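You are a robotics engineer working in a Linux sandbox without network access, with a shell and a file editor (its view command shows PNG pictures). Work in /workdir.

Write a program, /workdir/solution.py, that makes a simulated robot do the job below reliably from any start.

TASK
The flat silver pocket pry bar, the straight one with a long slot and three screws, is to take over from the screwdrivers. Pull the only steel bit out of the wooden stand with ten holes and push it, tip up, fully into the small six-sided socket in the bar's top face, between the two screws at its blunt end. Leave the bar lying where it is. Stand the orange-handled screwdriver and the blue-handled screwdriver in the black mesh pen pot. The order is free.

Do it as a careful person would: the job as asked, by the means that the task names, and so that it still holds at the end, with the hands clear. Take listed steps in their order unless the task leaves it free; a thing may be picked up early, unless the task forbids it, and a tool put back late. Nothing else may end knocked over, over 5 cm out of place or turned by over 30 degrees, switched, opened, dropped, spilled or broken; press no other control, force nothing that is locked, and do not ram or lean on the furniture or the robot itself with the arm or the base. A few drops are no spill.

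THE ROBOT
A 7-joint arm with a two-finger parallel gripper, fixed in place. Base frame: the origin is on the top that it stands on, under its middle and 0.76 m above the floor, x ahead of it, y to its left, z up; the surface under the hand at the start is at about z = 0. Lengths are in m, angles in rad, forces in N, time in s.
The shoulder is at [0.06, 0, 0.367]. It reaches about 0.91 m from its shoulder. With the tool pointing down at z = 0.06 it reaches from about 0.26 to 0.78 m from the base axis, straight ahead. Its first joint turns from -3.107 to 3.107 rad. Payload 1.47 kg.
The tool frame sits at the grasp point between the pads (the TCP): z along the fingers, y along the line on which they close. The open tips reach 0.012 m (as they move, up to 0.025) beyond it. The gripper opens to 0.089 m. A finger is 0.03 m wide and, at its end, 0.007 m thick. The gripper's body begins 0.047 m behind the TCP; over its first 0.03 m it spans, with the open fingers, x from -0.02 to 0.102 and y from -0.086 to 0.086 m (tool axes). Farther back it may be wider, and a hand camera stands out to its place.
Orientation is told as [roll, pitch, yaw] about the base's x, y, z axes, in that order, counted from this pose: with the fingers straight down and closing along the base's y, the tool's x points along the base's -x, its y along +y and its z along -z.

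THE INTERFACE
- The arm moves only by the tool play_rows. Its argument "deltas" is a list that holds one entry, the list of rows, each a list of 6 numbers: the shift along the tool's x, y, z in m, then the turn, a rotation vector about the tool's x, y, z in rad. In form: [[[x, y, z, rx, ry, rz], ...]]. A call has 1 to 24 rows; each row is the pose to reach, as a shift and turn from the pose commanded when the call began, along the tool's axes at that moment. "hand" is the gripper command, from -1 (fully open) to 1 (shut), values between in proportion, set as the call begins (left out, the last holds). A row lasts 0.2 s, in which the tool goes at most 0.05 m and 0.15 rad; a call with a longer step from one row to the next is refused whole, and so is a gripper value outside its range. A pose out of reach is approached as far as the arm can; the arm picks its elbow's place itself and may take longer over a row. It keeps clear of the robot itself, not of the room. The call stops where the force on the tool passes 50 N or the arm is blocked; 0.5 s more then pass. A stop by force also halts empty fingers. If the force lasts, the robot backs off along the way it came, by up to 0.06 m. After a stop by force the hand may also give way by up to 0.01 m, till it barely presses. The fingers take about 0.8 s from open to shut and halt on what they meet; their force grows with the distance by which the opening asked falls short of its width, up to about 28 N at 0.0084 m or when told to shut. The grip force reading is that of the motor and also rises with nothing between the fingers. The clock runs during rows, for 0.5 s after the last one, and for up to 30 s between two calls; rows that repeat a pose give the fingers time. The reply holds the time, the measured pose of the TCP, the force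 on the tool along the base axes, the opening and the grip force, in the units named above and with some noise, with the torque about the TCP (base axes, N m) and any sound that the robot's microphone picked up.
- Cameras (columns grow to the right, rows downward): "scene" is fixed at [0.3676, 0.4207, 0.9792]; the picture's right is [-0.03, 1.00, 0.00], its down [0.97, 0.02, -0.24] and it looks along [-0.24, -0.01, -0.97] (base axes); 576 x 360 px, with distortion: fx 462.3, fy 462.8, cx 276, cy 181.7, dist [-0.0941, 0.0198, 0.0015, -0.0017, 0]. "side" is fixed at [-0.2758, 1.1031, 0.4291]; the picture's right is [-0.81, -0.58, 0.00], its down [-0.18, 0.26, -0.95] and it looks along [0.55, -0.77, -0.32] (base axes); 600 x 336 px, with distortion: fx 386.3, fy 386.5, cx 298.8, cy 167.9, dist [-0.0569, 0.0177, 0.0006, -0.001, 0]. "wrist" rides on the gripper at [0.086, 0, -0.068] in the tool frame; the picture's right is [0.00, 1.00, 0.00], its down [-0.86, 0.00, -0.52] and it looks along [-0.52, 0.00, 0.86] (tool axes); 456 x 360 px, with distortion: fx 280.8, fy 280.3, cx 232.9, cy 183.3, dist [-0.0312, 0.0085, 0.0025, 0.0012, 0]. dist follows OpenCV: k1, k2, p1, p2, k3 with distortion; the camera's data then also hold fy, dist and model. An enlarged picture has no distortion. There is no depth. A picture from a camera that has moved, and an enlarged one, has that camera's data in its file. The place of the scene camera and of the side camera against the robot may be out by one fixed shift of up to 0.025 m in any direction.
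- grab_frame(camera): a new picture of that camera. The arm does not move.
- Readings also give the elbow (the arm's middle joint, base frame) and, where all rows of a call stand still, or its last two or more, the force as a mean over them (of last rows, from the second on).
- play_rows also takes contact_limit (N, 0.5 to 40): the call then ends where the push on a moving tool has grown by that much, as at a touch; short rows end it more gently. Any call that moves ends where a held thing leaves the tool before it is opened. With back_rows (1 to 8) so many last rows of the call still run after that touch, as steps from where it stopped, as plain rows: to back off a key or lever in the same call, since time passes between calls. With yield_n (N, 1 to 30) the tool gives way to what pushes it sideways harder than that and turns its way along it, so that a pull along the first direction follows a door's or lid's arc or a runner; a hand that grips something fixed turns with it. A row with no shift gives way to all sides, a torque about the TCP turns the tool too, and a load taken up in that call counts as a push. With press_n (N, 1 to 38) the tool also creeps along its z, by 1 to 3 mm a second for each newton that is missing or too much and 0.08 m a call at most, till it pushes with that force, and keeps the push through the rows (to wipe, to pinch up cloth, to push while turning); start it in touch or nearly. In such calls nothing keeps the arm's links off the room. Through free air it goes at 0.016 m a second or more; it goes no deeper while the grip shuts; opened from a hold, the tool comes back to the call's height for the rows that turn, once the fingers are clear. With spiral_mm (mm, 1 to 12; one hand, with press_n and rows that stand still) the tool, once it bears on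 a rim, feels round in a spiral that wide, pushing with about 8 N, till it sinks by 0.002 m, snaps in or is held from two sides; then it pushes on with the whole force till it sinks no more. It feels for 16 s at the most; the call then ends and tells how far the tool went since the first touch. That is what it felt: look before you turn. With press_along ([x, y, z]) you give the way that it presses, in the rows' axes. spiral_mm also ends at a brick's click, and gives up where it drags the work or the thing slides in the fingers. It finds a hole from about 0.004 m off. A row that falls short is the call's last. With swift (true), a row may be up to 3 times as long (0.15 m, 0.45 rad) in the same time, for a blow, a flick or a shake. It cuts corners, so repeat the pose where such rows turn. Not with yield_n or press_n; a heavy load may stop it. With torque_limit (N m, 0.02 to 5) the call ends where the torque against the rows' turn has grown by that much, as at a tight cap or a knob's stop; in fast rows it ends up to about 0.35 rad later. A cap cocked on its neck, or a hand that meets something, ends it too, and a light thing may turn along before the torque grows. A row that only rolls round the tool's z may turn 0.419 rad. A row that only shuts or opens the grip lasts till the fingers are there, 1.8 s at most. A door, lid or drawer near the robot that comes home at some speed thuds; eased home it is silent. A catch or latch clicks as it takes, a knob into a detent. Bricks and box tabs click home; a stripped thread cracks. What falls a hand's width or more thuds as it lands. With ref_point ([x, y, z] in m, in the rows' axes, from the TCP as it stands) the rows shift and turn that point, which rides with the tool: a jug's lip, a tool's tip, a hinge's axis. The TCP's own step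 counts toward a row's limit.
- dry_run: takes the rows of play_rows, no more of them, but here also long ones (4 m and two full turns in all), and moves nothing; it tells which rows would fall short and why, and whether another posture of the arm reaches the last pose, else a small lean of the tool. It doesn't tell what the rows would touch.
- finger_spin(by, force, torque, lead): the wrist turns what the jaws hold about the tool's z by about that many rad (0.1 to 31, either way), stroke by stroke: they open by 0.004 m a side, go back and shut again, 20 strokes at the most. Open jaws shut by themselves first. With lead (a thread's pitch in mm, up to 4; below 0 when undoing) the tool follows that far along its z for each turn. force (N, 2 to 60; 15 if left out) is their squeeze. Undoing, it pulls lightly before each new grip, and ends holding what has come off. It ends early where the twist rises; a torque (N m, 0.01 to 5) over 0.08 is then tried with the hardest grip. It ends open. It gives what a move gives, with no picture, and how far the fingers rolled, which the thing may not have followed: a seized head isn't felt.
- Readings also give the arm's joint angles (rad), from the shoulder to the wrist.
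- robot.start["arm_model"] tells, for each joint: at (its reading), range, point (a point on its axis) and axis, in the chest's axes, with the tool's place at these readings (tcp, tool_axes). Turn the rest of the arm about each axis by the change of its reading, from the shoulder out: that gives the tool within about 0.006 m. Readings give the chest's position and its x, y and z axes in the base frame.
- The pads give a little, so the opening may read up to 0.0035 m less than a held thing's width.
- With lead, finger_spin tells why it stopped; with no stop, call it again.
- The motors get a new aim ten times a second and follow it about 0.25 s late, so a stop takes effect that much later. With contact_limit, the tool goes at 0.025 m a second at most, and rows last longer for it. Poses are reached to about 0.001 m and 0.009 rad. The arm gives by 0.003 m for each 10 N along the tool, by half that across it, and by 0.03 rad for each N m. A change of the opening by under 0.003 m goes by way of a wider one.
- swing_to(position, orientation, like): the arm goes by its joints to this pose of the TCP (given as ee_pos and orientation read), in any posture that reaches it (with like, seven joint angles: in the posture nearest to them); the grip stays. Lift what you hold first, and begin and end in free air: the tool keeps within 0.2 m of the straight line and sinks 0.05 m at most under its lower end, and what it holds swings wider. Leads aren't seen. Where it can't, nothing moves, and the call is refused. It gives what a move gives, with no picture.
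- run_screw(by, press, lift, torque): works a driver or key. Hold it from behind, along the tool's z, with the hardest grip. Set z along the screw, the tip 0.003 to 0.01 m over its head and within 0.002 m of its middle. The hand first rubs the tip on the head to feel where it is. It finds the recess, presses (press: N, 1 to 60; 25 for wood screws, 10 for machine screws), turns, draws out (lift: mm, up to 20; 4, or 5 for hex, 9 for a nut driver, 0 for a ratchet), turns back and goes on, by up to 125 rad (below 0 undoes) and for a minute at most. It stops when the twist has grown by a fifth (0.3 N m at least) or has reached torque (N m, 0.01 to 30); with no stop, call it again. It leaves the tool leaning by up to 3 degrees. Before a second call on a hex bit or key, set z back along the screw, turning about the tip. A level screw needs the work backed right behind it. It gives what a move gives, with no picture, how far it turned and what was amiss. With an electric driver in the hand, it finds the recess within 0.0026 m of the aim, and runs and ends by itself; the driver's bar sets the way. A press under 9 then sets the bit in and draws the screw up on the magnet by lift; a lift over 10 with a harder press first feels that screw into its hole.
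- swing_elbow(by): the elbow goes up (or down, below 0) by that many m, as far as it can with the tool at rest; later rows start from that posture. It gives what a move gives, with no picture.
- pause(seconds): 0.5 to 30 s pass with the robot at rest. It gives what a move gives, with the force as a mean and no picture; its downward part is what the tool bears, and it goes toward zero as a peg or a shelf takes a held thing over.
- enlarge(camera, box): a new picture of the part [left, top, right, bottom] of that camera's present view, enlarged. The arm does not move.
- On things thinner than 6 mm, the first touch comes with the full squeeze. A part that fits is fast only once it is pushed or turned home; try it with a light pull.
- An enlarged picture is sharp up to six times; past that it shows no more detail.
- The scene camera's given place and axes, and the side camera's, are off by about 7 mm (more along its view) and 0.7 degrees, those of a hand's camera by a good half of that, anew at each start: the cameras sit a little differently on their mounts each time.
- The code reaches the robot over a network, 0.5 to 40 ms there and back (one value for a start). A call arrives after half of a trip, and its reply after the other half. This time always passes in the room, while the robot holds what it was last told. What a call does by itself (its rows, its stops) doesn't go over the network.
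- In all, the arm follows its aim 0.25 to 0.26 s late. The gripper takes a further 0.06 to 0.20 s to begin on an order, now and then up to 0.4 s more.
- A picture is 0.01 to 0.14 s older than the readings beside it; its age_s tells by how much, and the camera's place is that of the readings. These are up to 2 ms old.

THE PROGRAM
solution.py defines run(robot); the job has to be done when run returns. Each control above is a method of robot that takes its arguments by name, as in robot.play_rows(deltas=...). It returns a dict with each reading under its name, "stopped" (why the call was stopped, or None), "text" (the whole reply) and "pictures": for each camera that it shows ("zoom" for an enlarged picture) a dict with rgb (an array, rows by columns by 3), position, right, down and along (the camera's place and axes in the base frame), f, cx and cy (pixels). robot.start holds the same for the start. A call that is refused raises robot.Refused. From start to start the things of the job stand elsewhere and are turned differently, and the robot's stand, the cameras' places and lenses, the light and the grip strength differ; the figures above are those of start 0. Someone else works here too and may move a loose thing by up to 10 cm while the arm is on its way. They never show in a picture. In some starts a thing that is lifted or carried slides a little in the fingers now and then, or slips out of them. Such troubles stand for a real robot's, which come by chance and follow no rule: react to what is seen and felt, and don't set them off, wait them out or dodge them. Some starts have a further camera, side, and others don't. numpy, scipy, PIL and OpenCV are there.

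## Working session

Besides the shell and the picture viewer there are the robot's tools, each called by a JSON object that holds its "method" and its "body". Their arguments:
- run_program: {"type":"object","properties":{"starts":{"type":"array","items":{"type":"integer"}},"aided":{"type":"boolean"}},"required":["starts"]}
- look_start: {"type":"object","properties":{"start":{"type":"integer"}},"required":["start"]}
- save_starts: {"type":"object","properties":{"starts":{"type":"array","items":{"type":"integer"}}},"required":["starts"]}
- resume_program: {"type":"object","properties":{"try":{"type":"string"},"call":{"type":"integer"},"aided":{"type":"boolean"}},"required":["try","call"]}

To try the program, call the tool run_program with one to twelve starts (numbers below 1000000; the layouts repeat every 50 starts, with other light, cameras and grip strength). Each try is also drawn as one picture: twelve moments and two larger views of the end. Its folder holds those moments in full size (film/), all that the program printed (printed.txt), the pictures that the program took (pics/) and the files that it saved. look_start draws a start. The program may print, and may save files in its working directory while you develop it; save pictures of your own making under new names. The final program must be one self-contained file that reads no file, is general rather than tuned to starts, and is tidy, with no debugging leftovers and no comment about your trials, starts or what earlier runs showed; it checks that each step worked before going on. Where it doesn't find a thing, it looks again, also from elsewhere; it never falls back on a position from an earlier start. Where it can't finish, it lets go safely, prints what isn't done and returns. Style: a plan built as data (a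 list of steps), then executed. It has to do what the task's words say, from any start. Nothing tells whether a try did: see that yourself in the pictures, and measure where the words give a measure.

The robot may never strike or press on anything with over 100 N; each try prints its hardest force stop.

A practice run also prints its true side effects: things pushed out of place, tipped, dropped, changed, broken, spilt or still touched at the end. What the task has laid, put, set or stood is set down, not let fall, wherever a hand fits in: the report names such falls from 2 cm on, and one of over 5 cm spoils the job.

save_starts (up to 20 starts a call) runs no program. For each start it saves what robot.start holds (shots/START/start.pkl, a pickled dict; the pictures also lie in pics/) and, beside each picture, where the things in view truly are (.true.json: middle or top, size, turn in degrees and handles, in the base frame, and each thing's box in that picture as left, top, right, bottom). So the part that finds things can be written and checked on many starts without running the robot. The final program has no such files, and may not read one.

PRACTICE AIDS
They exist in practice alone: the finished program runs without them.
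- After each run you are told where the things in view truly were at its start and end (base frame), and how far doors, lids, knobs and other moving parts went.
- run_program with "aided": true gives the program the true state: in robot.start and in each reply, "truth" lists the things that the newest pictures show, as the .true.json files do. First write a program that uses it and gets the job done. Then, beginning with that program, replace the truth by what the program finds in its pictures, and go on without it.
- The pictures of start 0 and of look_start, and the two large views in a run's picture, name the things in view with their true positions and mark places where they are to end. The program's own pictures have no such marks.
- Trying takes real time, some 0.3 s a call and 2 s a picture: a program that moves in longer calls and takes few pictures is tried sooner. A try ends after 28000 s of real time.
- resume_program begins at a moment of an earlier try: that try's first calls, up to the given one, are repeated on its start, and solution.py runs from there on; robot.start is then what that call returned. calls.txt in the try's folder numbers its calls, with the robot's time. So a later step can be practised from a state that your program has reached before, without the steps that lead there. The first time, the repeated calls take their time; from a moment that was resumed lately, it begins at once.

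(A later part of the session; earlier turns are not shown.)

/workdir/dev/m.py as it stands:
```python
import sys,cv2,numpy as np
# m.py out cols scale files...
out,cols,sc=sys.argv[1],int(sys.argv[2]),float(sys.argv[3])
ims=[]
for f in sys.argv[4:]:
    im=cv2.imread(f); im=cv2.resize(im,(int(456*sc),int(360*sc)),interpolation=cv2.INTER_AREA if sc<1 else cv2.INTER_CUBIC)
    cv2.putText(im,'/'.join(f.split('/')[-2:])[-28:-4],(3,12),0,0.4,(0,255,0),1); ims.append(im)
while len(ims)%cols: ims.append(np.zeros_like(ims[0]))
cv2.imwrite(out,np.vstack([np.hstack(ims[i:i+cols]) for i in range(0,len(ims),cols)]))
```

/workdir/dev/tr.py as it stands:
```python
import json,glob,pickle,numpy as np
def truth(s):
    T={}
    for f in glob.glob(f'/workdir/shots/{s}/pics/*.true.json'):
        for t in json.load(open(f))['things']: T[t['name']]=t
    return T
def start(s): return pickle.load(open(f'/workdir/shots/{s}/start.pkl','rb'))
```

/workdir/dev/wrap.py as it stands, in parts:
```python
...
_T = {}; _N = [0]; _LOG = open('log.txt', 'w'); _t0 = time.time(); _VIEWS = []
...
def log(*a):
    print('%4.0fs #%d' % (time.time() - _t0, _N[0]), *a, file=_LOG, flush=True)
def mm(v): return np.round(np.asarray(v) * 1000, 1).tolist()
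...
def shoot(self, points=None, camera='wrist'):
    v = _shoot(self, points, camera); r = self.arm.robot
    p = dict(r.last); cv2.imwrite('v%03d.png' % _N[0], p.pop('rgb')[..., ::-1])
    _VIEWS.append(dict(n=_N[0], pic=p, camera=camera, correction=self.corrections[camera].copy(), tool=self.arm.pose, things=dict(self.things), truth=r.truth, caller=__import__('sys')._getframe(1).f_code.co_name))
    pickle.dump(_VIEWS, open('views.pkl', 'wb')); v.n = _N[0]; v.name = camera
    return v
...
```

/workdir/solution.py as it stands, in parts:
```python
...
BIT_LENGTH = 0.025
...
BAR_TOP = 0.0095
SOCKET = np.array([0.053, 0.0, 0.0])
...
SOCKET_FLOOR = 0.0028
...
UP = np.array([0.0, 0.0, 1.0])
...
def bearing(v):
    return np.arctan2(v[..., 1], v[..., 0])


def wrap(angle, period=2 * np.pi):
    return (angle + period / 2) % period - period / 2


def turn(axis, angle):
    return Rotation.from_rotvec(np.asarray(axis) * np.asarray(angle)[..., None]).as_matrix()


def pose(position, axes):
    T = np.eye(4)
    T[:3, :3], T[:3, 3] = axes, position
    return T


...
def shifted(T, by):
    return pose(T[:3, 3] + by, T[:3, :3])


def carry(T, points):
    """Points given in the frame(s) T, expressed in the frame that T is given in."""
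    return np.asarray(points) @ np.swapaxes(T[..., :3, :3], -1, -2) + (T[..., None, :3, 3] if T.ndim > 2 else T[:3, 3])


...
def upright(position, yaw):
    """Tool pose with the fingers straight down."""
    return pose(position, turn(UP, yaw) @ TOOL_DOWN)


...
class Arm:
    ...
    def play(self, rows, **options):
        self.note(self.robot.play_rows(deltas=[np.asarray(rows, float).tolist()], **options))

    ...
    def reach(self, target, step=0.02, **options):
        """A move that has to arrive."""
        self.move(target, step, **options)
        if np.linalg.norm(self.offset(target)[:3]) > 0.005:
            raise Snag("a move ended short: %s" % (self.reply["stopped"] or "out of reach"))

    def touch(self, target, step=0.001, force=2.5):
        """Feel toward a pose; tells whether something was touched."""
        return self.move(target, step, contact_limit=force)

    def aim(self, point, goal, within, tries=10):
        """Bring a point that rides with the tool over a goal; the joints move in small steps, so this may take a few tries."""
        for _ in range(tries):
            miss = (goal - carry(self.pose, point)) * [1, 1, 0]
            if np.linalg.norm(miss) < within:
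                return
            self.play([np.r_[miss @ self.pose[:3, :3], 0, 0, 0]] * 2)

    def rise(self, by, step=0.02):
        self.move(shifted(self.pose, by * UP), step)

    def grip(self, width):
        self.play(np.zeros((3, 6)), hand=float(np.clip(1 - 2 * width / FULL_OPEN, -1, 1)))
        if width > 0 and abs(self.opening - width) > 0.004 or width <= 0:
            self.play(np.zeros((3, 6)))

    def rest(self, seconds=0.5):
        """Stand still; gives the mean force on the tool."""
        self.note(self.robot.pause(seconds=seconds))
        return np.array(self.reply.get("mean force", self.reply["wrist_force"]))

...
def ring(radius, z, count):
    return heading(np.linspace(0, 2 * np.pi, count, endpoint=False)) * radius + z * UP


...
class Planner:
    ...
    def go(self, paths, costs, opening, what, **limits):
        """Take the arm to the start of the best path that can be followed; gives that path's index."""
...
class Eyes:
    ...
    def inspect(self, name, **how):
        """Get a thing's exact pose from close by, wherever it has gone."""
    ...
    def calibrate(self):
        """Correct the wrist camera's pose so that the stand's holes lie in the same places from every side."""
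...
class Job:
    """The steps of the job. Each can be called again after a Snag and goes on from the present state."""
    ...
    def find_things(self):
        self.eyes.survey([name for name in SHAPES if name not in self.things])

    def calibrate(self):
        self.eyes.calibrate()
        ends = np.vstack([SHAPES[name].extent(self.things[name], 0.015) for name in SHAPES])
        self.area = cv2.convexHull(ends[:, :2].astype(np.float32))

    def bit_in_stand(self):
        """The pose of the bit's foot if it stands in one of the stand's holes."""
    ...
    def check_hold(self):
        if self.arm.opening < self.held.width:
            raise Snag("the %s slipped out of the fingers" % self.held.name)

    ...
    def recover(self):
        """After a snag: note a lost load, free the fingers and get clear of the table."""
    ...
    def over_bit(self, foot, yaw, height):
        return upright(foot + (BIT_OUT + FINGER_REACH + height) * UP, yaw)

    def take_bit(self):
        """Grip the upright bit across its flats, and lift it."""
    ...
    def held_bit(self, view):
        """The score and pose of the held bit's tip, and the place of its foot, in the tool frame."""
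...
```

```bash
cd /workdir; cat src/50_job.py; cat dev/wrap.py dev/ex9.py dev/lib.py
```

```text
class Job:
    """The steps of the job. Each can be called again after a Snag and goes on from the present state."""

    def __init__(self, robot):
        self.arm, self.things = Arm(robot), {}
        self.planner = Planner(self.arm, self.things)
        self.eyes = Eyes(self.arm, self.planner)
        self.area = None        # hull of the things as first found: the table there is free of clutter
        self.held = None
        self.bit = None         # pose of the foot of the bit, while it is known to stand upright

    # ---- finding

    def find_things(self):
        self.eyes.survey([name for name in SHAPES if name not in self.things])

    def calibrate(self):
        self.eyes.calibrate()
        ends = np.vstack([SHAPES[name].extent(self.things[name], 0.015) for name in SHAPES])
        self.area = cv2.convexHull(ends[:, :2].astype(np.float32))

    def bit_in_stand(self):
        """The pose of the bit's foot if it stands in one of the stand's holes."""
        self.eyes.look_at(self.things["stand"][:3, 3], 0.17, 0.42)
        _, clear, holes = self.eyes.holes()
        log('bit evidence', np.round(clear, 2).tolist())
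        for hole in holes[np.argsort(clear)[:2]]:
            score, star = self.eyes.star(hole + (BIT_LENGTH - BIT_SUNK) * UP, 0.0015)
            if score > 0.35:
                return shifted(star, -BIT_LENGTH * UP)
        return None

    # ---- holding

    def hold(self, name, place, widths):
        """Shut the fingers on a thing at a pose, and check the width between them."""
        self.arm.grip(0)
        if not widths[0] < self.arm.opening < widths[1]:
            raise Snag("the fingers did not get the %s" % name)
        inside = np.linalg.inv(self.arm.pose) @ place
        inside[1, 3] = 0
        self.held = Held(name, inside, widths[0])
        self.planner.load = placed(inside, BULK[name])
        self.things.pop(name, None)

    def check_hold(self):
        if self.arm.opening < self.held.width:
            raise Snag("the %s slipped out of the fingers" % self.held.name)

    def release(self, width):
        self.arm.grip(width)
        self.held, self.planner.load = None, np.zeros((0, 4))

    def descend(self, target):
        """Go down through what should be free air."""
        if self.arm.touch(target, 0.01, 4.0) and np.linalg.norm(self.arm.offset(target)[:3]) > 0.002:
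            raise Snag("the way down is not free")

    def recover(self):
        """After a snag: note a lost load, free the fingers and get clear of the table."""
        self.arm.rest()
        if self.held and self.arm.opening < self.held.width:
            self.held, self.planner.load = None, np.zeros((0, 4))
        if not self.held and self.arm.pose[2, 3] < 0.2:
            self.arm.grip(min(self.arm.opening + 0.014, FULL_OPEN))
        self.arm.rise(max(0.0, (0.09 if self.held else 0.16) - self.arm.pose[2, 3]), 0.01)

    # ---- the bit

    def seat_bit(self):
        if not self.held:
            if self.bit is None:
                self.bit = self.bit_in_stand()
            if self.bit is None:
                raise Snag("the bit is not to be seen")
            self.arm.grip(0.018)
            self.eyes.inspect("bar", distance=0.25)
            self.take_bit()
        self.insert_bit()
        self.press_bit()

    def over_bit(self, foot, yaw, height):
        return upright(foot + (BIT_OUT + FINGER_REACH + height) * UP, yaw)

    def take_bit(self):
        """Grip the upright bit across its flats, and lift it."""
        for _ in range(3):
            bit, self.bit = self.bit, None
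            yaws = bearing(bit[:3, 0]) + np.arange(6) * np.pi / 3
            paths = [[self.over_bit(bit[:3, 3], yaw, h) for h in (0.06, 0.03, 0)] for yaw in yaws]
            index = self.planner.go(paths, np.zeros(6), 0.018, "the bit", without=("stand", "bar"))
            self.descend(paths[index][1])
            score, star = self.eyes.star(bit[:3, 3] + BIT_LENGTH * UP)
            if score < 0.3:
                raise Snag("the bit is not where it was")
            self.bit = shifted(star, -BIT_LENGTH * UP)
            twist = wrap(bearing(star[:3, 0]) - yaws[index], np.pi / 3)
            if abs(twist) < 0.15:
                break
            self.arm.rise(0.03)
        foot, yaw, self.bit = self.bit[:3, 3], yaws[index] + twist, None
        self.descend(self.over_bit(foot, yaw, 0.003))
        self.arm.aim(FINGER_REACH * UP, foot, 0.0005)
        self.arm.touch(shifted(self.arm.pose, (self.over_bit(foot, yaw, -0.003)[2, 3] - self.arm.pose[2, 3]) * UP))
        self.arm.rise(0.0006)
        self.grip_bit(foot)

    def grip_bit(self, foot):
        self.hold("upright bit", pose(foot, self.arm.pose[:3, :3] @ TOOL_DOWN), (0.004, 0.008))
        self.arm.rest()
        tip = self.held_bit(self.eyes.shoot(carry(self.arm.pose @ self.held.pose, ring(0.015, BIT_LENGTH, 4))))[1]
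        self.held = self.held._replace(pose=shifted(self.held.pose, (tip[:3, 3] - self.held.pose[:3, 3]) * [1, 1, 0]))
        self.arm.rise(0.012, 0.003)
        self.arm.rise(0.05 - carry(self.arm.pose, self.held.pose[:3, 3])[2], 0.01)
        self.check_hold()

    def held_bit(self, view):
        """The score and pose of the held bit's tip, and the place of its foot, in the tool frame."""
        tool = view.given @ np.linalg.inv(self.eyes.mount)
        score, tip = STAR.search(view, tool @ self.held.pose @ level([0, 0], BIT_LENGTH), 0.0025, 0.0001)[0]
        below = tool @ pose(carry(np.linalg.inv(tool), tip[:3, 3]) + BIT_LENGTH * UP, np.diag([1.0, -1, -1]))
        clear, foot = FOOT.search(view, below, 0.0012, 0.0001)[0]
        tip, foot = np.linalg.inv(tool) @ tip, carry(np.linalg.inv(tool), (foot if clear > 0.3 else below)[:3, 3])
        log('held bit %.2f %.2f' % (score, clear), mm(tip[:3, 3]), mm(foot), 'phase %.1f' % np.degrees(wrap(bearing(tip[:3, 0]), np.pi / 3)), 'true', mm(carry(np.linalg.inv(tool), _T['size fifteen star bit']['centre'])))
        return score, tip, foot

    def socket(self, view):
        """The exact pose of the socket's mouth; also updates the bar's."""
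        score, end = BLUNT_END.search(view, self.things["bar"] @ pose(SOCKET, np.eye(3)), 0.005, 0.0002, 0.04)[0]
        if score < 0.25:
            return None
        score, mouth = MOUTH.search(view, end, 0.0006, 0.00012, 0.0)[0]
        socket = pose((mouth if score > 0.3 else end)[:3, 3], end[:3, :3])
        self.things["bar"] = socket @ pose(-SOCKET, np.eye(3))
        return socket

    def insert_bit(self):
        for _ in range(3):
            bar = self.things["bar"]
            mouth, yaws = carry(bar, SOCKET), bearing(bar[:3, 1]) + np.arange(6) * np.pi / 3
            paths = [[self.over_bit(mouth, yaw, h) for h in (0.042, 0.024, SOCKET_FLOOR - BAR_TOP)] for yaw in yaws]
            index = self.planner.go(paths, np.zeros(6), self.arm.opening, "the socket", without=("bar",))
            self.check_hold()
            self.descend(paths[index][1])
            self.arm.rest()
            self.check_hold()
            view = self.eyes.shoot(np.vstack([mouth + ring(0.02, 0, 8), carry(self.arm.pose @ self.held.pose, ring(0.007, BIT_LENGTH, 4))]))
            socket = self.socket(view)
            if socket is not None:
                break
            self.arm.rise(0.03)
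            self.eyes.inspect("bar", distance=0.22)
        else:
            raise Snag("the socket is not to be seen clearly")
        score, tip, foot = self.held_bit(view)
        if score < 0.25 or np.linalg.norm((tip[:3, 3] - self.held.pose[:3, 3])[:2]) > 0.0007:
            log('SLID')
        yaw = yaws[index] + wrap(bearing(socket[:3, 1]) - yaws[index], np.pi / 3)
        self.arm.reach(upright(self.arm.pose[:3, 3] - 0.012 * UP, yaw), 0.005)
        if not self.feel_in(foot, socket[:3, 3], 0.007):
            raise Snag("the bit did not go into the socket")
        self.arm.play(np.zeros((8, 6)), press_n=12)
        log('pushed', mm(carry(self.arm.pose, foot)))
        self.release(0.018)
        self.arm.rise(0.03, 0.005)
        self.bit = level(socket[:3, 3], SOCKET_FLOOR, yaw)

    def feel_in(self, foot, mouth, depth):
        """Feel the held bit's foot, a point in the tool frame, into a hole; tells whether it went in."""
        for width in (1.5, 2, 2.5):
            self.arm.reach(shifted(self.arm.pose, mouth + 0.0015 * UP - carry(self.arm.pose, foot)), 0.004)
            self.arm.aim(foot, mouth, 0.0004, 6)
            self.arm.touch(shifted(self.arm.pose, (mouth[2] - depth - carry(self.arm.pose, foot)[2]) * UP), 0.0006, 3.0)
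            self.check_hold()
            log('peck', mm(carry(self.arm.pose, foot) - mouth))
            if mouth[2] - carry(self.arm.pose, foot)[2] < 0.0025:
                self.arm.play(np.zeros((10, 6)), press_n=9, spiral_mm=width)
                log('peck spiral', mm(carry(self.arm.pose, foot) - mouth), self.arm.reply['text'].split('\n')[0][:400])
            if mouth[2] - carry(self.arm.pose, foot)[2] > 0.0025:
                return True
        return False

    def press_bit(self):
        """Press the bit home with a finger's end, and check how high its tip then stands."""
        tip = self.bit[:3, 3] + BIT_LENGTH * UP
        score, star = self.eyes.star(tip)
        log('seated star', mm((star[:3, 3] - tip) @ self.arm.pose[:3, :3]))
        self.arm.grip(0)
        finger = np.array([0, 0.004, FINGER_REACH])
        self.arm.reach(shifted(self.arm.pose, tip + 0.006 * UP - carry(self.arm.pose, finger)), 0.005)
        self.arm.aim(finger, tip, 0.0006)
        self.arm.touch(shifted(self.arm.pose, -0.009 * UP))
        log('touched tip', mm(carry(self.arm.pose, finger)))
        self.arm.rise(0.03, 0.005)
        score, star = self.eyes.star(tip)
        log('seated star', mm((star[:3, 3] - tip) @ self.arm.pose[:3, :3]), _T['size fifteen star bit'])
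        self.arm.rise(0.06)


# ---------------------------------------------------------------- development only
import pickle, time, functools
_T = {}; _N = [0]; _LOG = open('log.txt', 'w'); _t0 = time.time(); _VIEWS = []
_NAMES = {'stand': 'bit stand', 'bar': 'pocket pry bar', 'pot': 'pen pot', 'orange': 'cross screwdriver', 'blue': 'flat screwdriver'}
def log(*a):
    print('%4.0fs #%d' % (time.time() - _t0, _N[0]), *a, file=_LOG, flush=True)
def mm(v): return np.round(np.asarray(v) * 1000, 1).tolist()
def _truth(o):
    for t in o.get('truth') or []: _T[t['name']] = t
class Spy:
    def __init__(s, r): s.r = r; s.start = r.start; s.Refused = r.Refused; _truth(r.start)
    def __getattr__(s, k):
        def call(**kw):
            try: o = getattr(s.r, k)(**kw)
            except s.Refused as e: log('REFUSED', k, e); raise
            _truth(o)
            if k == 'enlarge': _N[0] += 1; s.last = o['pictures']['zoom']; s.truth = o.get('truth')
            elif k != 'dry_run':
                log('  ', k, {a: b for a, b in kw.items() if a in ('hand', 'contact_limit', 'press_n', 'spiral_mm')}, 't=%.1f' % o['clock'], mm(o['ee_pos']), 'w=%.1f' % (o['opening'] * 1000), 'F', o.get('mean force', o['wrist_force']), (o['stopped'] or '')[:90], *[l for l in o['text'].split('\n') if 'sound' in l or 'hear' in l])
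            return o
        return call
_shoot = Eyes.shoot
def shoot(self, points=None, camera='wrist'):
    v = _shoot(self, points, camera); r = self.arm.robot
    p = dict(r.last); cv2.imwrite('v%03d.png' % _N[0], p.pop('rgb')[..., ::-1])
    _VIEWS.append(dict(n=_N[0], pic=p, camera=camera, correction=self.corrections[camera].copy(), tool=self.arm.pose, things=dict(self.things), truth=r.truth, caller=__import__('sys')._getframe(1).f_code.co_name))
    pickle.dump(_VIEWS, open('views.pkl', 'wb')); v.n = _N[0]; v.name = camera
    return v
Eyes.shoot = shoot
_search = Shape.search
def search(self, view, plane, radius, pitch, swing=np.pi, count=1):
    fits = _search(self, view, plane, radius, pitch, swing, count)
    name = ([k for k, v in SHAPES.items() if v is self] + [k for k, v in globals().items() if v is self])[0]
    if name != 'HOLE':
        t = _T.get(_NAMES.get(name))
        log('S', name, getattr(view, 'name', ''), getattr(view, 'n', ''), 'r=%g p=%g' % (radius, pitch), *['| %.2f %s %.1f%s' % (s, mm(F[:3, 3]), np.degrees(bearing(F[:3, 0])), ' err %s' % mm(F[:2, 3] - t['centre'][:2]) if t else '') for s, F in fits[:3]])
    return fits
Shape.search = search
_init = Snag.__init__
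def snag(self, *a): _init(self, *a); log('SNAG', *a)
Snag.__init__ = snag
_run = run
def run(robot):
    try: _run(Spy(robot))
    finally: print('real %.0fs, %d pictures' % (time.time() - _t0, _N[0]))


def run(robot):
    J = Job(robot)
    try:
        J.find_things(); J.calibrate(); C = J.eyes.corrections['wrist']; log('cal', mm(C[:3, 3]), mm(Rotation.from_matrix(C[:3, :3]).as_rotvec()))
        J.seat_bit(); print('seated', _T['size fifteen star bit']['foot_top_z'])
    except Snag as e:
        print('SNAG', e); J.recover()
        if J.bit is None and not J.held:
            J.eyes.look_at(J.arm.pose[:3, 3] * [1, 1, 0], 0.25); J.eyes.shoot()
import glob,sys,os,time,pickle
sys.path.insert(0,'/workdir/dev')
from tr import *
for _f in sorted(glob.glob('/workdir/src/[0-9]*.py')): exec(compile(open(_f).read(),_f,'exec'))
NAMES={'stand':'bit stand','bar':'pocket pry bar','pot':'pen pot','orange':'cross screwdriver','blue':'flat screwdriver'}
def undist(p):
    K=np.array([[p['f'],0,p['cx']],[0,p['fy'],p['cy']],[0,0,1]]); K2=K.copy(); K2[1,1]=p['f']
    q=dict(p); q['rgb']=cv2.undistort(p['rgb'],K,p['dist'],None,K2); return q
def true_poses(T):
    out={}
    for n,k in NAMES.items():
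        if k in T: out[n]=pose([*T[k]['centre'][:2],LEVELS[n]],turn(UP,np.radians(T[k]['yaw'])))
    if 'pry bar side socket' in T:
        s=T['pry bar side socket']; S=np.array(s['top']); a=np.radians(s['yaw']+92)
        out['bar']=pose([*(S-0.053*heading(a+np.radians(88)))[:2],BAR_TOP],turn(UP,a+np.radians(88)))
        if 'stand' not in out: out['stand']=pose([*(S+turn(UP,a)@np.array([-0.123,-0.203,0]))[:2],STAND_TOP],turn(UP,a+np.pi/2))
    return out
def views(d):
    out={}
    for r in pickle.load(open(d+'/views.pkl','rb')):
        p=dict(r['pic'],rgb=cv2.imread(d+'/v%03d.png'%r['n'])[...,::-1]); v=View(p,r['correction']); v.r=r; v.pic=p; out[r['n']]=v
    return out
def mm(v,k=1): return np.round(np.asarray(v)*1000,k).tolist()
```

```bash
cd /workdir; for s in 0 2 4 6 7 9; do echo "== $s"; grep -E "peck|held bit|pushed|touched tip|seated star|SNAG|SLID" runs/013_start$s/log.txt | cut -c1-520; done; python3 -c "
import json
t=json.load(open('shots/0/pics/000_scene.true.json')) if __import__('os').path.exists('shots/0/pics/000_scene.true.json') else None
print(json.dumps(t)[:3000])"
```

```text
== 0
  99s #21 held bit 0.43 0.02 [-0.3, 0.5, 10.1] [-0.3, 0.5, 35.1] phase -0.2 true [0.4, 0.8, 22.4]
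 106s #22 held bit 0.41 0.58 [-0.2, 0.4, 10.1] [-0.1, 0.5, 35.1] phase -7.9 true [1.0, 0.7, 22.6]
 113s #22 peck [0.6, 0.5, 0.1]
 128s #22 peck spiral [1.1, 1.7, -0.3] clock: 97.1
 135s #22 peck [1.0, -0.9, -0.4]
 149s #22 peck spiral [0.3, 0.7, 0.1] clock: 121.7
 157s #22 peck [-0.8, 0.2, 0.1]
 172s #22 peck spiral [-2.5, 2.5, -0.2] clock: 146.4
 172s #22 SNAG the bit did not go into the socket
== 2
  88s #19 held bit 0.47 0.02 [0.2, 0.4, 10.4] [0.2, 0.4, 35.4] phase -4.1 true [1.2, -0.2, 22.3]
  96s #20 held bit 0.72 0.48 [0.2, 0.3, 10.4] [0.4, 0.0, 35.4] phase -4.5 true [1.2, -0.3, 23.1]
  99s #20 peck [-0.2, 1.3, -0.2]
 112s #20 peck spiral [-0.1, 1.9, -1.2] clock: 89.0
 117s #20 peck [-0.3, -1.1, -1.3]
 131s #20 peck spiral [-1.4, 1.2, -2.6] clock: 111.2
 133s #20 pushed [192.8, 654.0, 6.9]
 137s #21 seated star [-0.1, -1.0, -0.0]
 140s #21 touched tip [194.3, 652.0, 24.9]
 143s #22 seated star [-2.3, -1.8, -0.0] {'name': 'size fifteen star bit', 'centre': [0.171, 0.644, 0.003], 'size': [0.025, 0.007, 0.006], 'yaw': 136.0, 'tilt': 60, 'foot_top_z': [-0.002, 0.008]}
== 4
 100s #25 held bit 0.47 0.02 [-0.2, 0.3, 10.2] [-0.2, 0.3, 35.2] phase 2.9 true [0.1, 1.1, 22.4]
 108s #26 held bit 0.48 0.80 [-0.2, 0.3, 10.2] [-0.1, 0.5, 35.2] phase 3.6 true [0.2, 0.6, 22.6]
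 115s #26 peck [0.5, 0.4, -0.1]
 129s #26 peck spiral [0.8, 1.5, -0.3] clock: 96.0
 135s #26 peck [0.0, -0.3, -0.3]
 147s #26 peck spiral [-1.9, -4.8, -6.7] clock: 116.7
 149s #26 pushed [245.3, 600.1, 2.8]
 153s #27 seated star [-4.1, -0.6, 0.0]
 155s #27 touched tip [247.0, 604.1, 27.3]
 158s #28 seated star [-4.0, -0.4, 0.0] {'name': 'size fifteen star bit', 'centre': [0.245, 0.6, 0.015], 'size': [0.025, 0.007, 0.006], 'yaw': -29.0, 'tilt': 90, 'foot_top_z': [0.003, 0.028]}
== 6
  91s #19 held bit 0.47 0.02 [-0.1, -0.9, 10.1] [-0.1, -0.9, 35.1] phase -0.5 true [0.6, -1.4, 22.6]
  98s #20 held bit 0.61 0.83 [-0.1, -0.9, 10.1] [-0.1, -0.9, 35.1] phase -1.1 true [0.2, -1.6, 22.7]
 102s #20 peck [0.5, 0.6, 0.1]
 116s #20 peck spiral [1.7, 2.3, -0.0] clock: 96.5
 123s #20 peck [-0.6, -1.8, -0.1]
 138s #20 peck spiral [0.0, -1.3, -0.1] clock: 121.0
 145s #20 peck [-1.9, 1.4, -0.2]
 159s #20 peck spiral [-1.8, 4.4, -0.3] clock: 145.4
 159s #20 SNAG the bit did not go into the socket
== 7
 101s #21 held bit 0.50 0.02 [0.8, -0.4, 9.3] [0.8, -0.4, 34.3] phase 0.8 true [1.8, -0.4, 21.3]
 109s #22 held bit 0.73 0.83 [0.9, -0.4, 9.3] [1.2, -0.3, 34.3] phase -1.6 true [1.9, -0.3, 21.5]
 112s #22 peck [0.3, 0.8, -6.5]
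 114s #22 pushed [147.7, 604.7, 3.1]
 118s #23 seated star [1.8, 1.4, -0.0]
 120s #23 touched tip [147.2, 602.6, 27.4]
 123s #24 seated star [2.3, 1.7, -0.0] {'name': 'size fifteen star bit', 'centre': [0.148, 0.605, 0.015], 'size': [0.025, 0.007, 0.006], 'yaw': -19.0, 'tilt': 90, 'foot_top_z': [0.003, 0.028]}
== 9
 100s #20 held bit 0.48 0.02 [-1.2, 0.9, 10.1] [-1.2, 0.9, 35.1] phase 0.9 true [-0.4, 1.7, 22.2]
 106s #21 held bit 0.69 0.90 [-1.2, 0.8, 10.1] [-0.8, 0.4, 35.1] phase 0.4 true [0.0, 1.0, 22.2]
 110s #21 peck [0.1, -0.1, 0.1]
 125s #21 peck spiral [0.9, 0.3, -0.7] clock: 92.0
 126s #21 peck [-1.1, -0.8, -1.0]
 140s #21 peck spiral [-0.3, -2.5, -8.2] clock: 111.3
 143s #21 pushed [473.4, 305.8, 1.3]
 148s #22 seated star [2.6, 0.7, -0.0]
 152s #22 touched tip [473.7, 307.7, 27.3]
 154s #23 seated star [2.8, 0.7, -0.0] {'name': 'size fifteen star bit', 'centre': [0.475, 0.305, 0.015], 'size': [0.025, 0.007, 0.006], 'yaw': -65.0, 'tilt': 90, 'foot_top_z': [0.003, 0.028]}
{"time_s": 0.0, "things": [{"name": "size fifteen star bit", "centre": [0.081, 0.4, 0.023], "size": [0.025, 0.007, 0.006], "yaw": 0.0, "tilt": 90, "foot_top_z": [0.01, 0.035]}, {"name": "pry bar side socket", "top": [0.217, 0.603, 0.003], "size": [0.007, 0.007], "yaw": -92.0}, {"name": "cross screwdriver", "centre": [0.149, 0.638, 0.011], "size": [0.172, 0.026, 0.023], "yaw": 81.0, "tilt": 0, "foot_top_z": [0.0, 0.023], "box": [339, 189, 418, 208]}, {"name": "pen pot", "centre": [0.306, 0.411, 0.049], "size": [0.08, 0.08, 0.098], "yaw": 83.0, "tilt": 0, "foot_top_z": [0.0, 0.098], "box": [248, 249, 292, 293]}, {"name": "flat screwdriver", "centre": [0.318, 0.696, 0.011], "size": [0.172, 0.026, 0.023], "yaw": 60.0, "tilt": 0, "foot_top_z": [0.0, 0.023], "box": [371, 256, 446, 305]}, {"name": "bit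 stand", "centre": [0.094, 0.4, 0.01], "size": [0.128, 0.056, 0.019], "yaw": -90.0, "tilt": 0, "foot_top_z": [0.0, 0.019], "box": [239, 159, 299, 188]}, {"name": "cross bit", "centre": [0.214, 0.526, 0.006], "size": [0.025, 0.007, 0.006], "yaw": -92.0, "tilt": 0, "foot_top_z": [0.003, 0.009], "box": [321, 228, 333, 232]}, {"name": "pry bar cover plate", "centre": [0.216, 0.562, 0.008], "size": [0.132, 0.018, 0.002], "yaw": -92.0, "tilt": 0, "foot_top_z": [0.007, 0.01], "box": [313, 225, 375, 237]}, {"name": "pocket pry bar", "centre": [0.215, 0.55, 0.004], "size": [0.156, 0.018, 0.007], "yaw": -92.0, "tilt": 0, "foot_top_z": [0.0, 0.007], "box": [301, 224, 374, 238]}, {"name": "flat bit", "centre": [0.216, 0.561, 0.006], "size": [0.025, 0.007, 0.006], "yaw": -92.0, "tilt": 0, "foot_top_z": [0.003, 0.009], "box": [337, 230, 349, 233]}]}
```

```bash
cd /workdir; ls runs/013_start0 runs/013_start0/film; tail -40 runs/013_start0/calls.txt | cut -c1-260; cat runs/013_start7/printed.txt | cut -c1-600 | head -40
```

```text
runs/013_start0:
calls.txt
film
film.png
log.txt
pics
printed.txt
solution.py
v001.png
v002.png
v003.png
v004.png
v005.png
v006.png
v007.png
v008.png
v009.png
v010.png
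v011.png
v012.png
v013.png
v014.png
v015.png
v016.png
v017.png
v018.png
v019.png
v020.png
v021.png
v022.png
views.pkl

runs/013_start0/film:
00_0s.png
01_14s.png
02_22s.png
03_34s.png
04_46s.png
05_57s.png
06_64s.png
07_74s.png
08_97s.png
09_122s.png
10_129s.png
11_149s.png
48 62.1 s pause
49 62.1 s enlarge
50 63.5 s play_rows
51 64.6 s play_rows
52 65.9 s swing_to
53 67.3 s swing_to
54 67.4 s dry_run
55 68.6 s play_rows
56 69.6 s pause
57 69.6 s enlarge
58 71.3 s play_rows
59 72.4 s play_rows
60 73.3 s play_rows
61 74.2 s play_rows
62 75.1 s play_rows
63 76.0 s play_rows
64 77.0 s play_rows
65 77.9 s play_rows
66 80.0 s play_rows
67 97.1 s play_rows
68 97.8 s play_rows
69 98.7 s play_rows
70 99.6 s play_rows
71 100.5 s play_rows
72 101.5 s play_rows
73 102.4 s play_rows
74 103.3 s play_rows
75 104.5 s play_rows
76 121.7 s play_rows
77 122.4 s play_rows
78 123.3 s play_rows
79 124.2 s play_rows
80 125.2 s play_rows
81 126.1 s play_rows
82 127.0 s play_rows
83 127.9 s play_rows
84 129.2 s play_rows
85 146.4 s play_rows
86 147.4 s pause
87 148.9 s play_rows
seated [0.003, 0.028]
real 124s, 24 pictures
```

```bash
cd /workdir; python3 dev/m.py dev/v.png 3 1.3 runs/013_start9/v021.png runs/013_start0/v022.png runs/013_start7/v022.png runs/013_start9/v023.png runs/013_start7/v024.png runs/013_start4/v028.png; for s in 0 2 4 6 7 9; do echo "== $s"; grep -E "peck|play_rows" runs/012_start$s/log.txt | grep -E "peck" | cut -c1-200 | head -12; done
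```

```text
== 0
== 2
 107s #19 peck [0.0, 0.0, 0.0] [-0.8, 0.5, 0.1]
 115s #19 peck [0.0, 0.0, 0.0] [-0.4, 1.4, 0.0]
 121s #19 peck [0.7, 0.0, 0.0] [0.3, 0.3, -0.1]
 128s #19 peck [0.0, 0.7, 0.0] [0.2, 1.0, 0.0]
 131s #19 peck [-0.7, 0.0, 0.0] [0.3, 0.5, 0.2]
 134s #19 peck [-0.0, -0.7, 0.0] [-0.1, -0.8, 0.0]
 142s #19 peck [1.3, 0.0, 0.0] [1.4, 1.2, 0.1]
 144s #19 peck [0.7, 1.1, 0.0] [0.5, 0.7, 0.0]
 147s #19 peck [-0.6, 1.1, 0.0] [-1.0, 1.5, 1.3]
 156s #19 peck [-1.3, 0.0, 0.0] [-1.4, -0.0, 0.0]
 160s #19 peck [-0.7, -1.1, 0.0] [-0.7, -0.8, 0.0]
 165s #19 peck [0.6, -1.1, 0.0] [0.0, -1.3, 0.1]
== 4
== 6
 112s #20 peck [0.0, 0.0, 0.0] [0.3, 0.5, 0.0]
 119s #20 peck [0.0, 0.0, 0.0] [0.4, 0.3, 0.1]
 126s #20 peck [0.7, 0.0, 0.0] [0.7, 0.3, 0.0]
 130s #20 peck [0.0, 0.7, 0.0] [-0.2, -0.0, -0.1]
 138s #20 peck [-0.7, 0.0, 0.0] [-0.6, 0.0, 0.1]
 145s #20 peck [-0.0, -0.7, 0.0] [0.1, -0.3, -0.0]
 149s #20 peck [1.3, 0.0, 0.0] [0.9, 1.1, 0.1]
 153s #20 peck [0.7, 1.1, 0.0] [1.3, 1.0, 0.1]
 161s #20 peck [-0.6, 1.1, 0.0] [-0.8, 1.2, -6.7]
== 7
 116s #21 peck [0.0, 0.0, 0.0] [-0.4, 0.3, 0.2]
 123s #21 peck [0.0, 0.0, 0.0] [0.8, 1.1, 0.3]
 128s #21 peck [0.7, 0.0, 0.0] [0.7, 1.1, 0.5]
 135s #21 peck [0.0, 0.7, 0.0] [-0.0, 0.3, 0.4]
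 140s #21 peck [-0.7, 0.0, 0.0] [-1.0, 0.2, 0.4]
 147s #21 peck [-0.0, -0.7, 0.0] [-0.0, -0.5, 0.5]
 149s #21 peck [1.3, 0.0, 0.0] [1.4, 0.5, 0.4]
 160s #21 peck [0.7, 1.1, 0.0] [0.7, 0.9, 0.6]
 163s #21 peck [-0.6, 1.1, 0.0] [-0.5, 1.5, 0.4]
 165s #21 peck [-1.3, 0.0, 0.0] [-1.3, 0.2, 0.2]
 167s #21 peck [-0.7, -1.1, 0.0] [-0.5, -1.1, 0.6]
 171s #21 peck [0.6, -1.1, 0.0] [0.4, -0.7, 0.6]
== 9
 108s #20 peck [0.0, 0.0, 0.0] [-0.1, 0.0, 0.2]
 109s #20 peck [0.0, 0.0, 0.0] [-0.1, 0.1, 0.0]
 111s #20 peck [0.7, 0.0, 0.0] [1.1, 0.2, 0.0]
 118s #20 peck [0.0, 0.7, 0.0] [0.2, 1.4, 0.0]
 124s #20 peck [-0.7, 0.0, 0.0] [1.0, -0.2, 0.2]
 131s #20 peck [-0.0, -0.7, 0.0] [-0.1, -1.3, 0.2]
 133s #20 peck [1.3, 0.0, 0.0] [1.1, 0.5, 0.1]
 143s #20 peck [0.7, 1.1, 0.0] [0.7, 1.1, 0.1]
 145s #20 peck [-0.6, 1.1, 0.0] [0.1, 2.5, 0.0]
 153s #20 peck [-1.3, 0.0, 0.0] [-1.6, -0.1, -0.1]
 160s #20 peck [-0.7, -1.1, 0.0] [-0.8, -0.3, 0.0]
 168s #20 peck [0.6, -1.1, 0.0] [0.7, -0.8, 0.2]
```

View /workdir/dev/v.png

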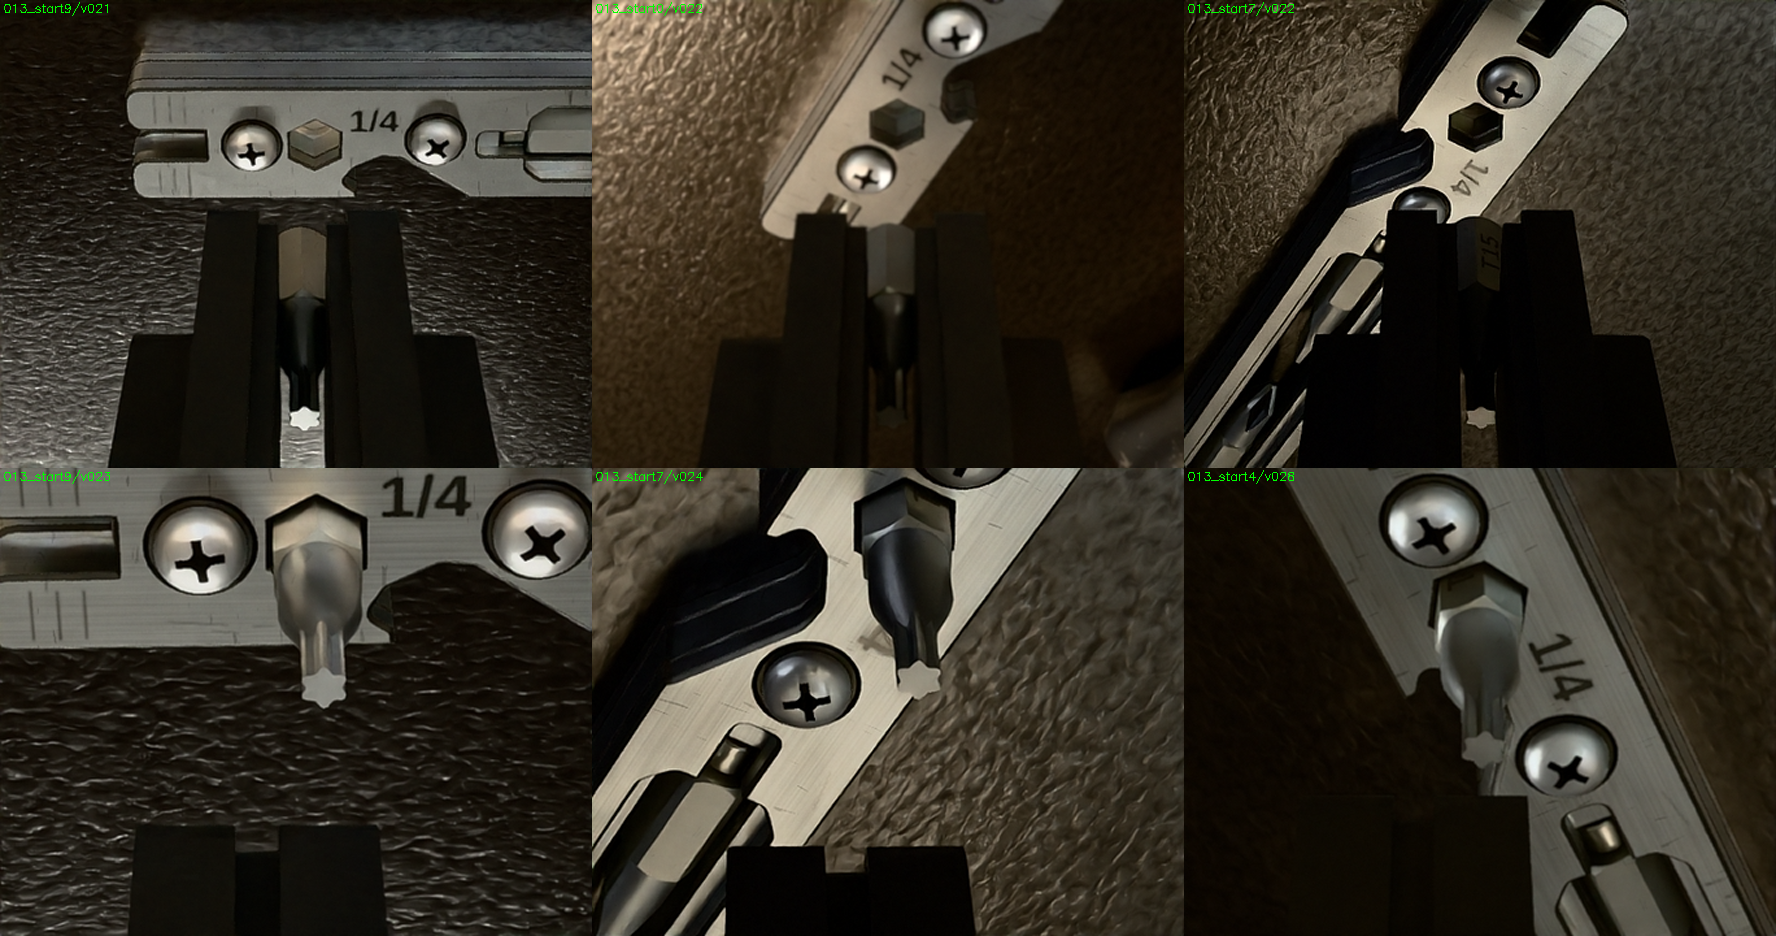

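```bash
cd /workdir; cat > dev/ex10.py <<'EOF'


def attempt(J, variant, err, theta=0.3, back=0.002, first=False):
    arm = J.arm
    bar = J.things["bar"]
    mouth, yaws = carry(bar, SOCKET), bearing(bar[:3, 1]) + np.arange(6) * np.pi / 3
    if first:
        paths = [[J.over_bit(mouth, yaw, h) for h in (0.042, 0.024, SOCKET_FLOOR - BAR_TOP)] for yaw in yaws]
        index = J.planner.go(paths, np.zeros(6), arm.opening, "the socket", without=("bar",))
    yaw = bearing(-arm.pose[:3, 0]); yaw += wrap(yaws[0] - yaw, np.pi / 3)
    arm.reach(J.over_bit(mouth, yaw, 0.024), 0.005)
    arm.rest(); J.check_hold()
    view = J.eyes.shoot(np.vstack([mouth + ring(0.02, 0, 8), carry(arm.pose @ J.held.pose, ring(0.007, BIT_LENGTH, 4))]))
    socket = J.socket(view)
    if socket is None:
        arm.rise(0.03); J.eyes.inspect('bar', distance=0.22); return attempt(J, variant, err, theta, back, True)
    log('RES moved', mm(socket[:3, 3] - mouth), '%.1f' % np.degrees(wrap(bearing(socket[:3, 0]) - bearing(bar[:3, 0]))))
    score, tip, foot = J.held_bit(view)
    mouth = socket[:3, 3]
    yaw += wrap(bearing(socket[:3, 1]) - yaw, np.pi / 3)
    R0 = upright(np.zeros(3), yaw)[:3, :3]
    ahead = R0[:, 1] * np.sign(R0[:, 1] @ socket[:3, 0]); side = np.cross(UP, ahead)
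    def at(p, lean):
        R = turn(side, lean) @ R0
        return pose(p - R @ foot, R)
    def state(tag):
        p = carry(arm.pose, foot) - mouth
        F = np.array(arm.reply['wrist_force'])
        return '%s %s F %s' % (tag, mm([p @ ahead, p @ side, p[2]]), np.round([F @ ahead, F @ side, F[2]], 1).tolist())
    start = mouth + ahead * (err[0] - back) + side * err[1]
    arm.reach(at(start + 0.008 * UP, theta), 0.005)
    arm.reach(at(start + 0.003 * UP, theta), 0.003)
    arm.aim(foot, start, 0.0006, 3)
    arm.touch(shifted(arm.pose, -0.006 * UP), 0.0004, 1.5)
    out = [state('touch')]
    def rows(shift, angle, n):
        R = arm.pose[:3, :3]
        return [np.r_[shift @ R, angle * side @ R] * (i + 1) / n for i in range(n)]
    if variant == 'press':
        arm.play(rows(ahead * (back + 0.0015), 0, 12), press_n=2); out.append(state('slid'))
        arm.play(rows(ahead * 0.001, -theta, 16), press_n=2, ref_point=foot.tolist()); out.append(state('straight'))
    else:
        arm.play(rows(ahead * (back + 0.0015) - 0.0008 * UP, 0, 8)); out.append(state('slid'))
        for k in range(3):
            arm.touch(arm.pose @ pose([0, 0, 0.004], np.eye(3)), 0.0005, 1.5); out.append(state('sunk'))
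            arm.play(rows(ahead * 0.0005, -theta / 3, 4), ref_point=foot.tolist())
        out.append(state('straight'))
    arm.touch(arm.pose @ pose([0, 0, 0.007], np.eye(3)), 0.0006, 3.0); out.append(state('end'))
    depth = mouth[2] - carry(arm.pose, foot)[2]
    log('RES', variant, mm(err), 'IN' if depth > 0.005 else 'OUT', 'cos %.1f' % (ahead @ socket[:3, 0]), *['\n      RES ' + o for o in out])
    stopped = arm.touch(shifted(arm.pose, 0.014 * UP), 0.002, 8.0)
    log('RES lifted', stopped, arm.rest(), _T['pocket pry bar']['foot_top_z'])
    return depth > 0.005


def run(robot):
    J = Job(robot)
    try:
        J.find_things(); J.calibrate()
        J.bit = J.bit_in_stand(); J.arm.grip(0.018); J.eyes.inspect("bar", distance=0.25); J.take_bit()
        res = []
        for i, err in enumerate([(0, 0), (0, 0), (0, 0.001), (0, -0.001), (-0.001, -0.001), (0.001, 0.001)]):
            res.append(attempt(J, ('steps', 'press')[i % 2], np.array(err), first=i == 0))
        print(res)
    except Snag as e:
        print('SNAG', e); J.recover()
EOF
cat src/[0-5]*.py dev/ex10.py dev/wrap.py > solution.py; python3 -c "import ast;ast.parse(open('solution.py').read())"
```

```text
(no output)
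```

{"method": "run_program", "body": {"starts": [0,6,9], "aided": true}}

```text
start 0: the program ran to its end; ended at 73 s after 59 calls; force stops 0; side effects: none; picture: runs/014_start0/film.png
truly, at the start (base frame, m): size fifteen star bit middle [0.081, 0.4, 0.023], turned 0.0 degrees; pry bar side socket top [0.217, 0.603, 0.003], turned -92.0 degrees; cross screwdriver middle [0.149, 0.638, 0.011], turned 81.0 degrees; pen pot middle [0.306, 0.411, 0.049], turned 83.0 degrees; flat screwdriver middle [0.318, 0.696, 0.011], turned 60.0 degrees; bit stand middle [0.094, 0.4, 0.01], turned -90.0 degrees; cross bit middle [0.214, 0.526, 0.006], turned -92.0 degrees; pry bar cover plate middle [0.216, 0.562, 0.008], turned -92.0 degrees; pocket pry bar middle [0.215, 0.55, 0.004], turned -92.0 degrees; flat bit middle [0.216, 0.561, 0.006], turned -92.0 degrees
truly, at the end (base frame, m): size fifteen star bit middle [0.076, 0.552, 0.003], turned 79.0 degrees; pry bar side socket top [0.217, 0.603, 0.003], turned -92.0 degrees; cross screwdriver middle [0.149, 0.638, 0.011], turned 81.0 degrees; pen pot middle [0.306, 0.411, 0.049], turned 83.0 degrees; flat screwdriver middle [0.318, 0.696, 0.011], turned 60.0 degrees; tip-end screw middle [0.213, 0.501, 0.007], turned -92.0 degrees; cross bit middle [0.214, 0.526, 0.006], turned -92.0 degrees; pry bar cover plate middle [0.216, 0.562, 0.008], turned -92.0 degrees; pocket pry bar middle [0.215, 0.55, 0.004], turned -92.0 degrees; flat bit middle [0.216, 0.561, 0.006], turned -92.0 degrees; notch screw middle [0.217, 0.586, 0.007], turned -92.0 degrees; socket-end screw middle [0.217, 0.611, 0.007], turned -92.0 degrees; bit stand middle [0.094, 0.4, 0.01], turned -90.0 degrees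; wristwatch middle [0.484, 0.41, 0.005], turned -93.0 degrees; bunch of keys middle [0.504, 0.59, 0.003], turned -60.0 degrees
SNAG a swing was stopped: the held thing left the tool; the commanded pose is now the measured one
real 85s, 21 pictures

start 6: the program ran to its end; ended at 239 s after 164 calls; force stops 0; side effects: pry bar tipped; bar cover tipped; pry bar was pushed out of place; bit t15 is still touched; picture: runs/014_start6/film.png
truly, at the start (base frame, m): size fifteen star bit middle [0.44, 0.219, 0.023], turned -45.0 degrees; pry bar side socket top [0.68, 0.266, 0.003], turned -137.0 degrees; cross screwdriver middle [0.583, 0.368, 0.011], turned 119.0 degrees; pen pot middle [0.366, 0.052, 0.049], turned 58.0 degrees; flat screwdriver middle [0.699, 0.139, 0.011], turned -3.0 degrees; threadlocker cap middle [0.534, -0.223, 0.067], turned -125.0 degrees; threadlocker stick middle [0.534, -0.223, 0.034], turned -125.0 degrees; magnetic bit handle middle [0.219, -0.127, 0.011], turned -44.0 degrees; tin lid middle [0.262, -0.332, 0.057], turned -135.0 degrees
truly, at the end (base frame, m): size fifteen star bit middle [0.535, 0.038, 0.335], turned -179.0 degrees; pry bar side socket top [0.724, 0.366, 0.009], turned -119.0 degrees; cross screwdriver middle [0.583, 0.368, 0.011], turned 119.0 degrees; pen pot middle [0.366, 0.052, 0.049], turned 58.0 degrees; flat screwdriver middle [0.699, 0.139, 0.011], turned -3.0 degrees; threadlocker cap middle [0.534, -0.223, 0.067], turned -125.0 degrees; bit stand middle [0.449, 0.208, 0.01], turned -135.0 degrees; threadlocker stick middle [0.534, -0.223, 0.034], turned -125.0 degrees; wristwatch middle [0.733, -0.059, 0.005], turned -138.0 degrees
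SNAG not found: bar
real 409s, 88 pictures

start 9: the program ran to its end; ended at 269 s after 184 calls; force stops 0; side effects: bit t15 is still touched; picture: runs/014_start9/film.png
truly, at the start (base frame, m): size fifteen star bit middle [0.234, 0.261, 0.023], turned -45.0 degrees; pry bar side socket top [0.473, 0.308, 0.003], turned -137.0 degrees; cross screwdriver middle [0.636, 0.386, 0.011], turned -149.0 degrees; pen pot middle [0.409, 0.108, 0.049], turned -120.0 degrees; flat screwdriver middle [0.495, 0.233, 0.011], turned 42.0 degrees; bit stand middle [0.243, 0.252, 0.01], turned -135.0 degrees; cross bit middle [0.417, 0.256, 0.006], turned -137.0 degrees; pry bar cover plate middle [0.444, 0.28, 0.008], turned -137.0 degrees; flat bit middle [0.443, 0.28, 0.006], turned -137.0 degrees; pocket pry bar middle [0.435, 0.272, 0.004], turned -137.0 degrees
truly, at the end (base frame, m): size fifteen star bit middle [0.451, 0.102, 0.335], turned 67.0 degrees; pry bar side socket top [0.449, 0.098, 0.323], turned 147.0 degrees; cross screwdriver middle [0.636, 0.386, 0.011], turned -149.0 degrees; pen pot middle [0.409, 0.108, 0.049], turned -120.0 degrees; flat screwdriver middle [0.495, 0.233, 0.011], turned 42.0 degrees; notch screw middle [0.436, 0.108, 0.327], turned 147.0 degrees; pry bar cover plate middle [0.416, 0.122, 0.326], turned 147.0 degrees; flat bit middle [0.415, 0.122, 0.323], turned 147.0 degrees; pocket pry bar middle [0.405, 0.127, 0.321], turned 147.0 degrees; cross bit middle [0.386, 0.141, 0.321], turned 147.0 degrees; tip-end screw middle [0.365, 0.155, 0.321], turned 147.0 degrees; wristwatch middle [0.526, -0.017, 0.005], turned -138.0 degrees; torch middle [0.597, -0.073, 0.022], turned -131.0 degrees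; bunch of keys middle [0.667, 0.096, 0.003], turned -105.0 degrees; bit stand middle [0.243, 0.252, 0.01], turned -135.0 degrees; coin middle [0.71, 0.019, 0.001], turned -135.0 degrees
SNAG not found: bar
real 444s, 89 pictures
```

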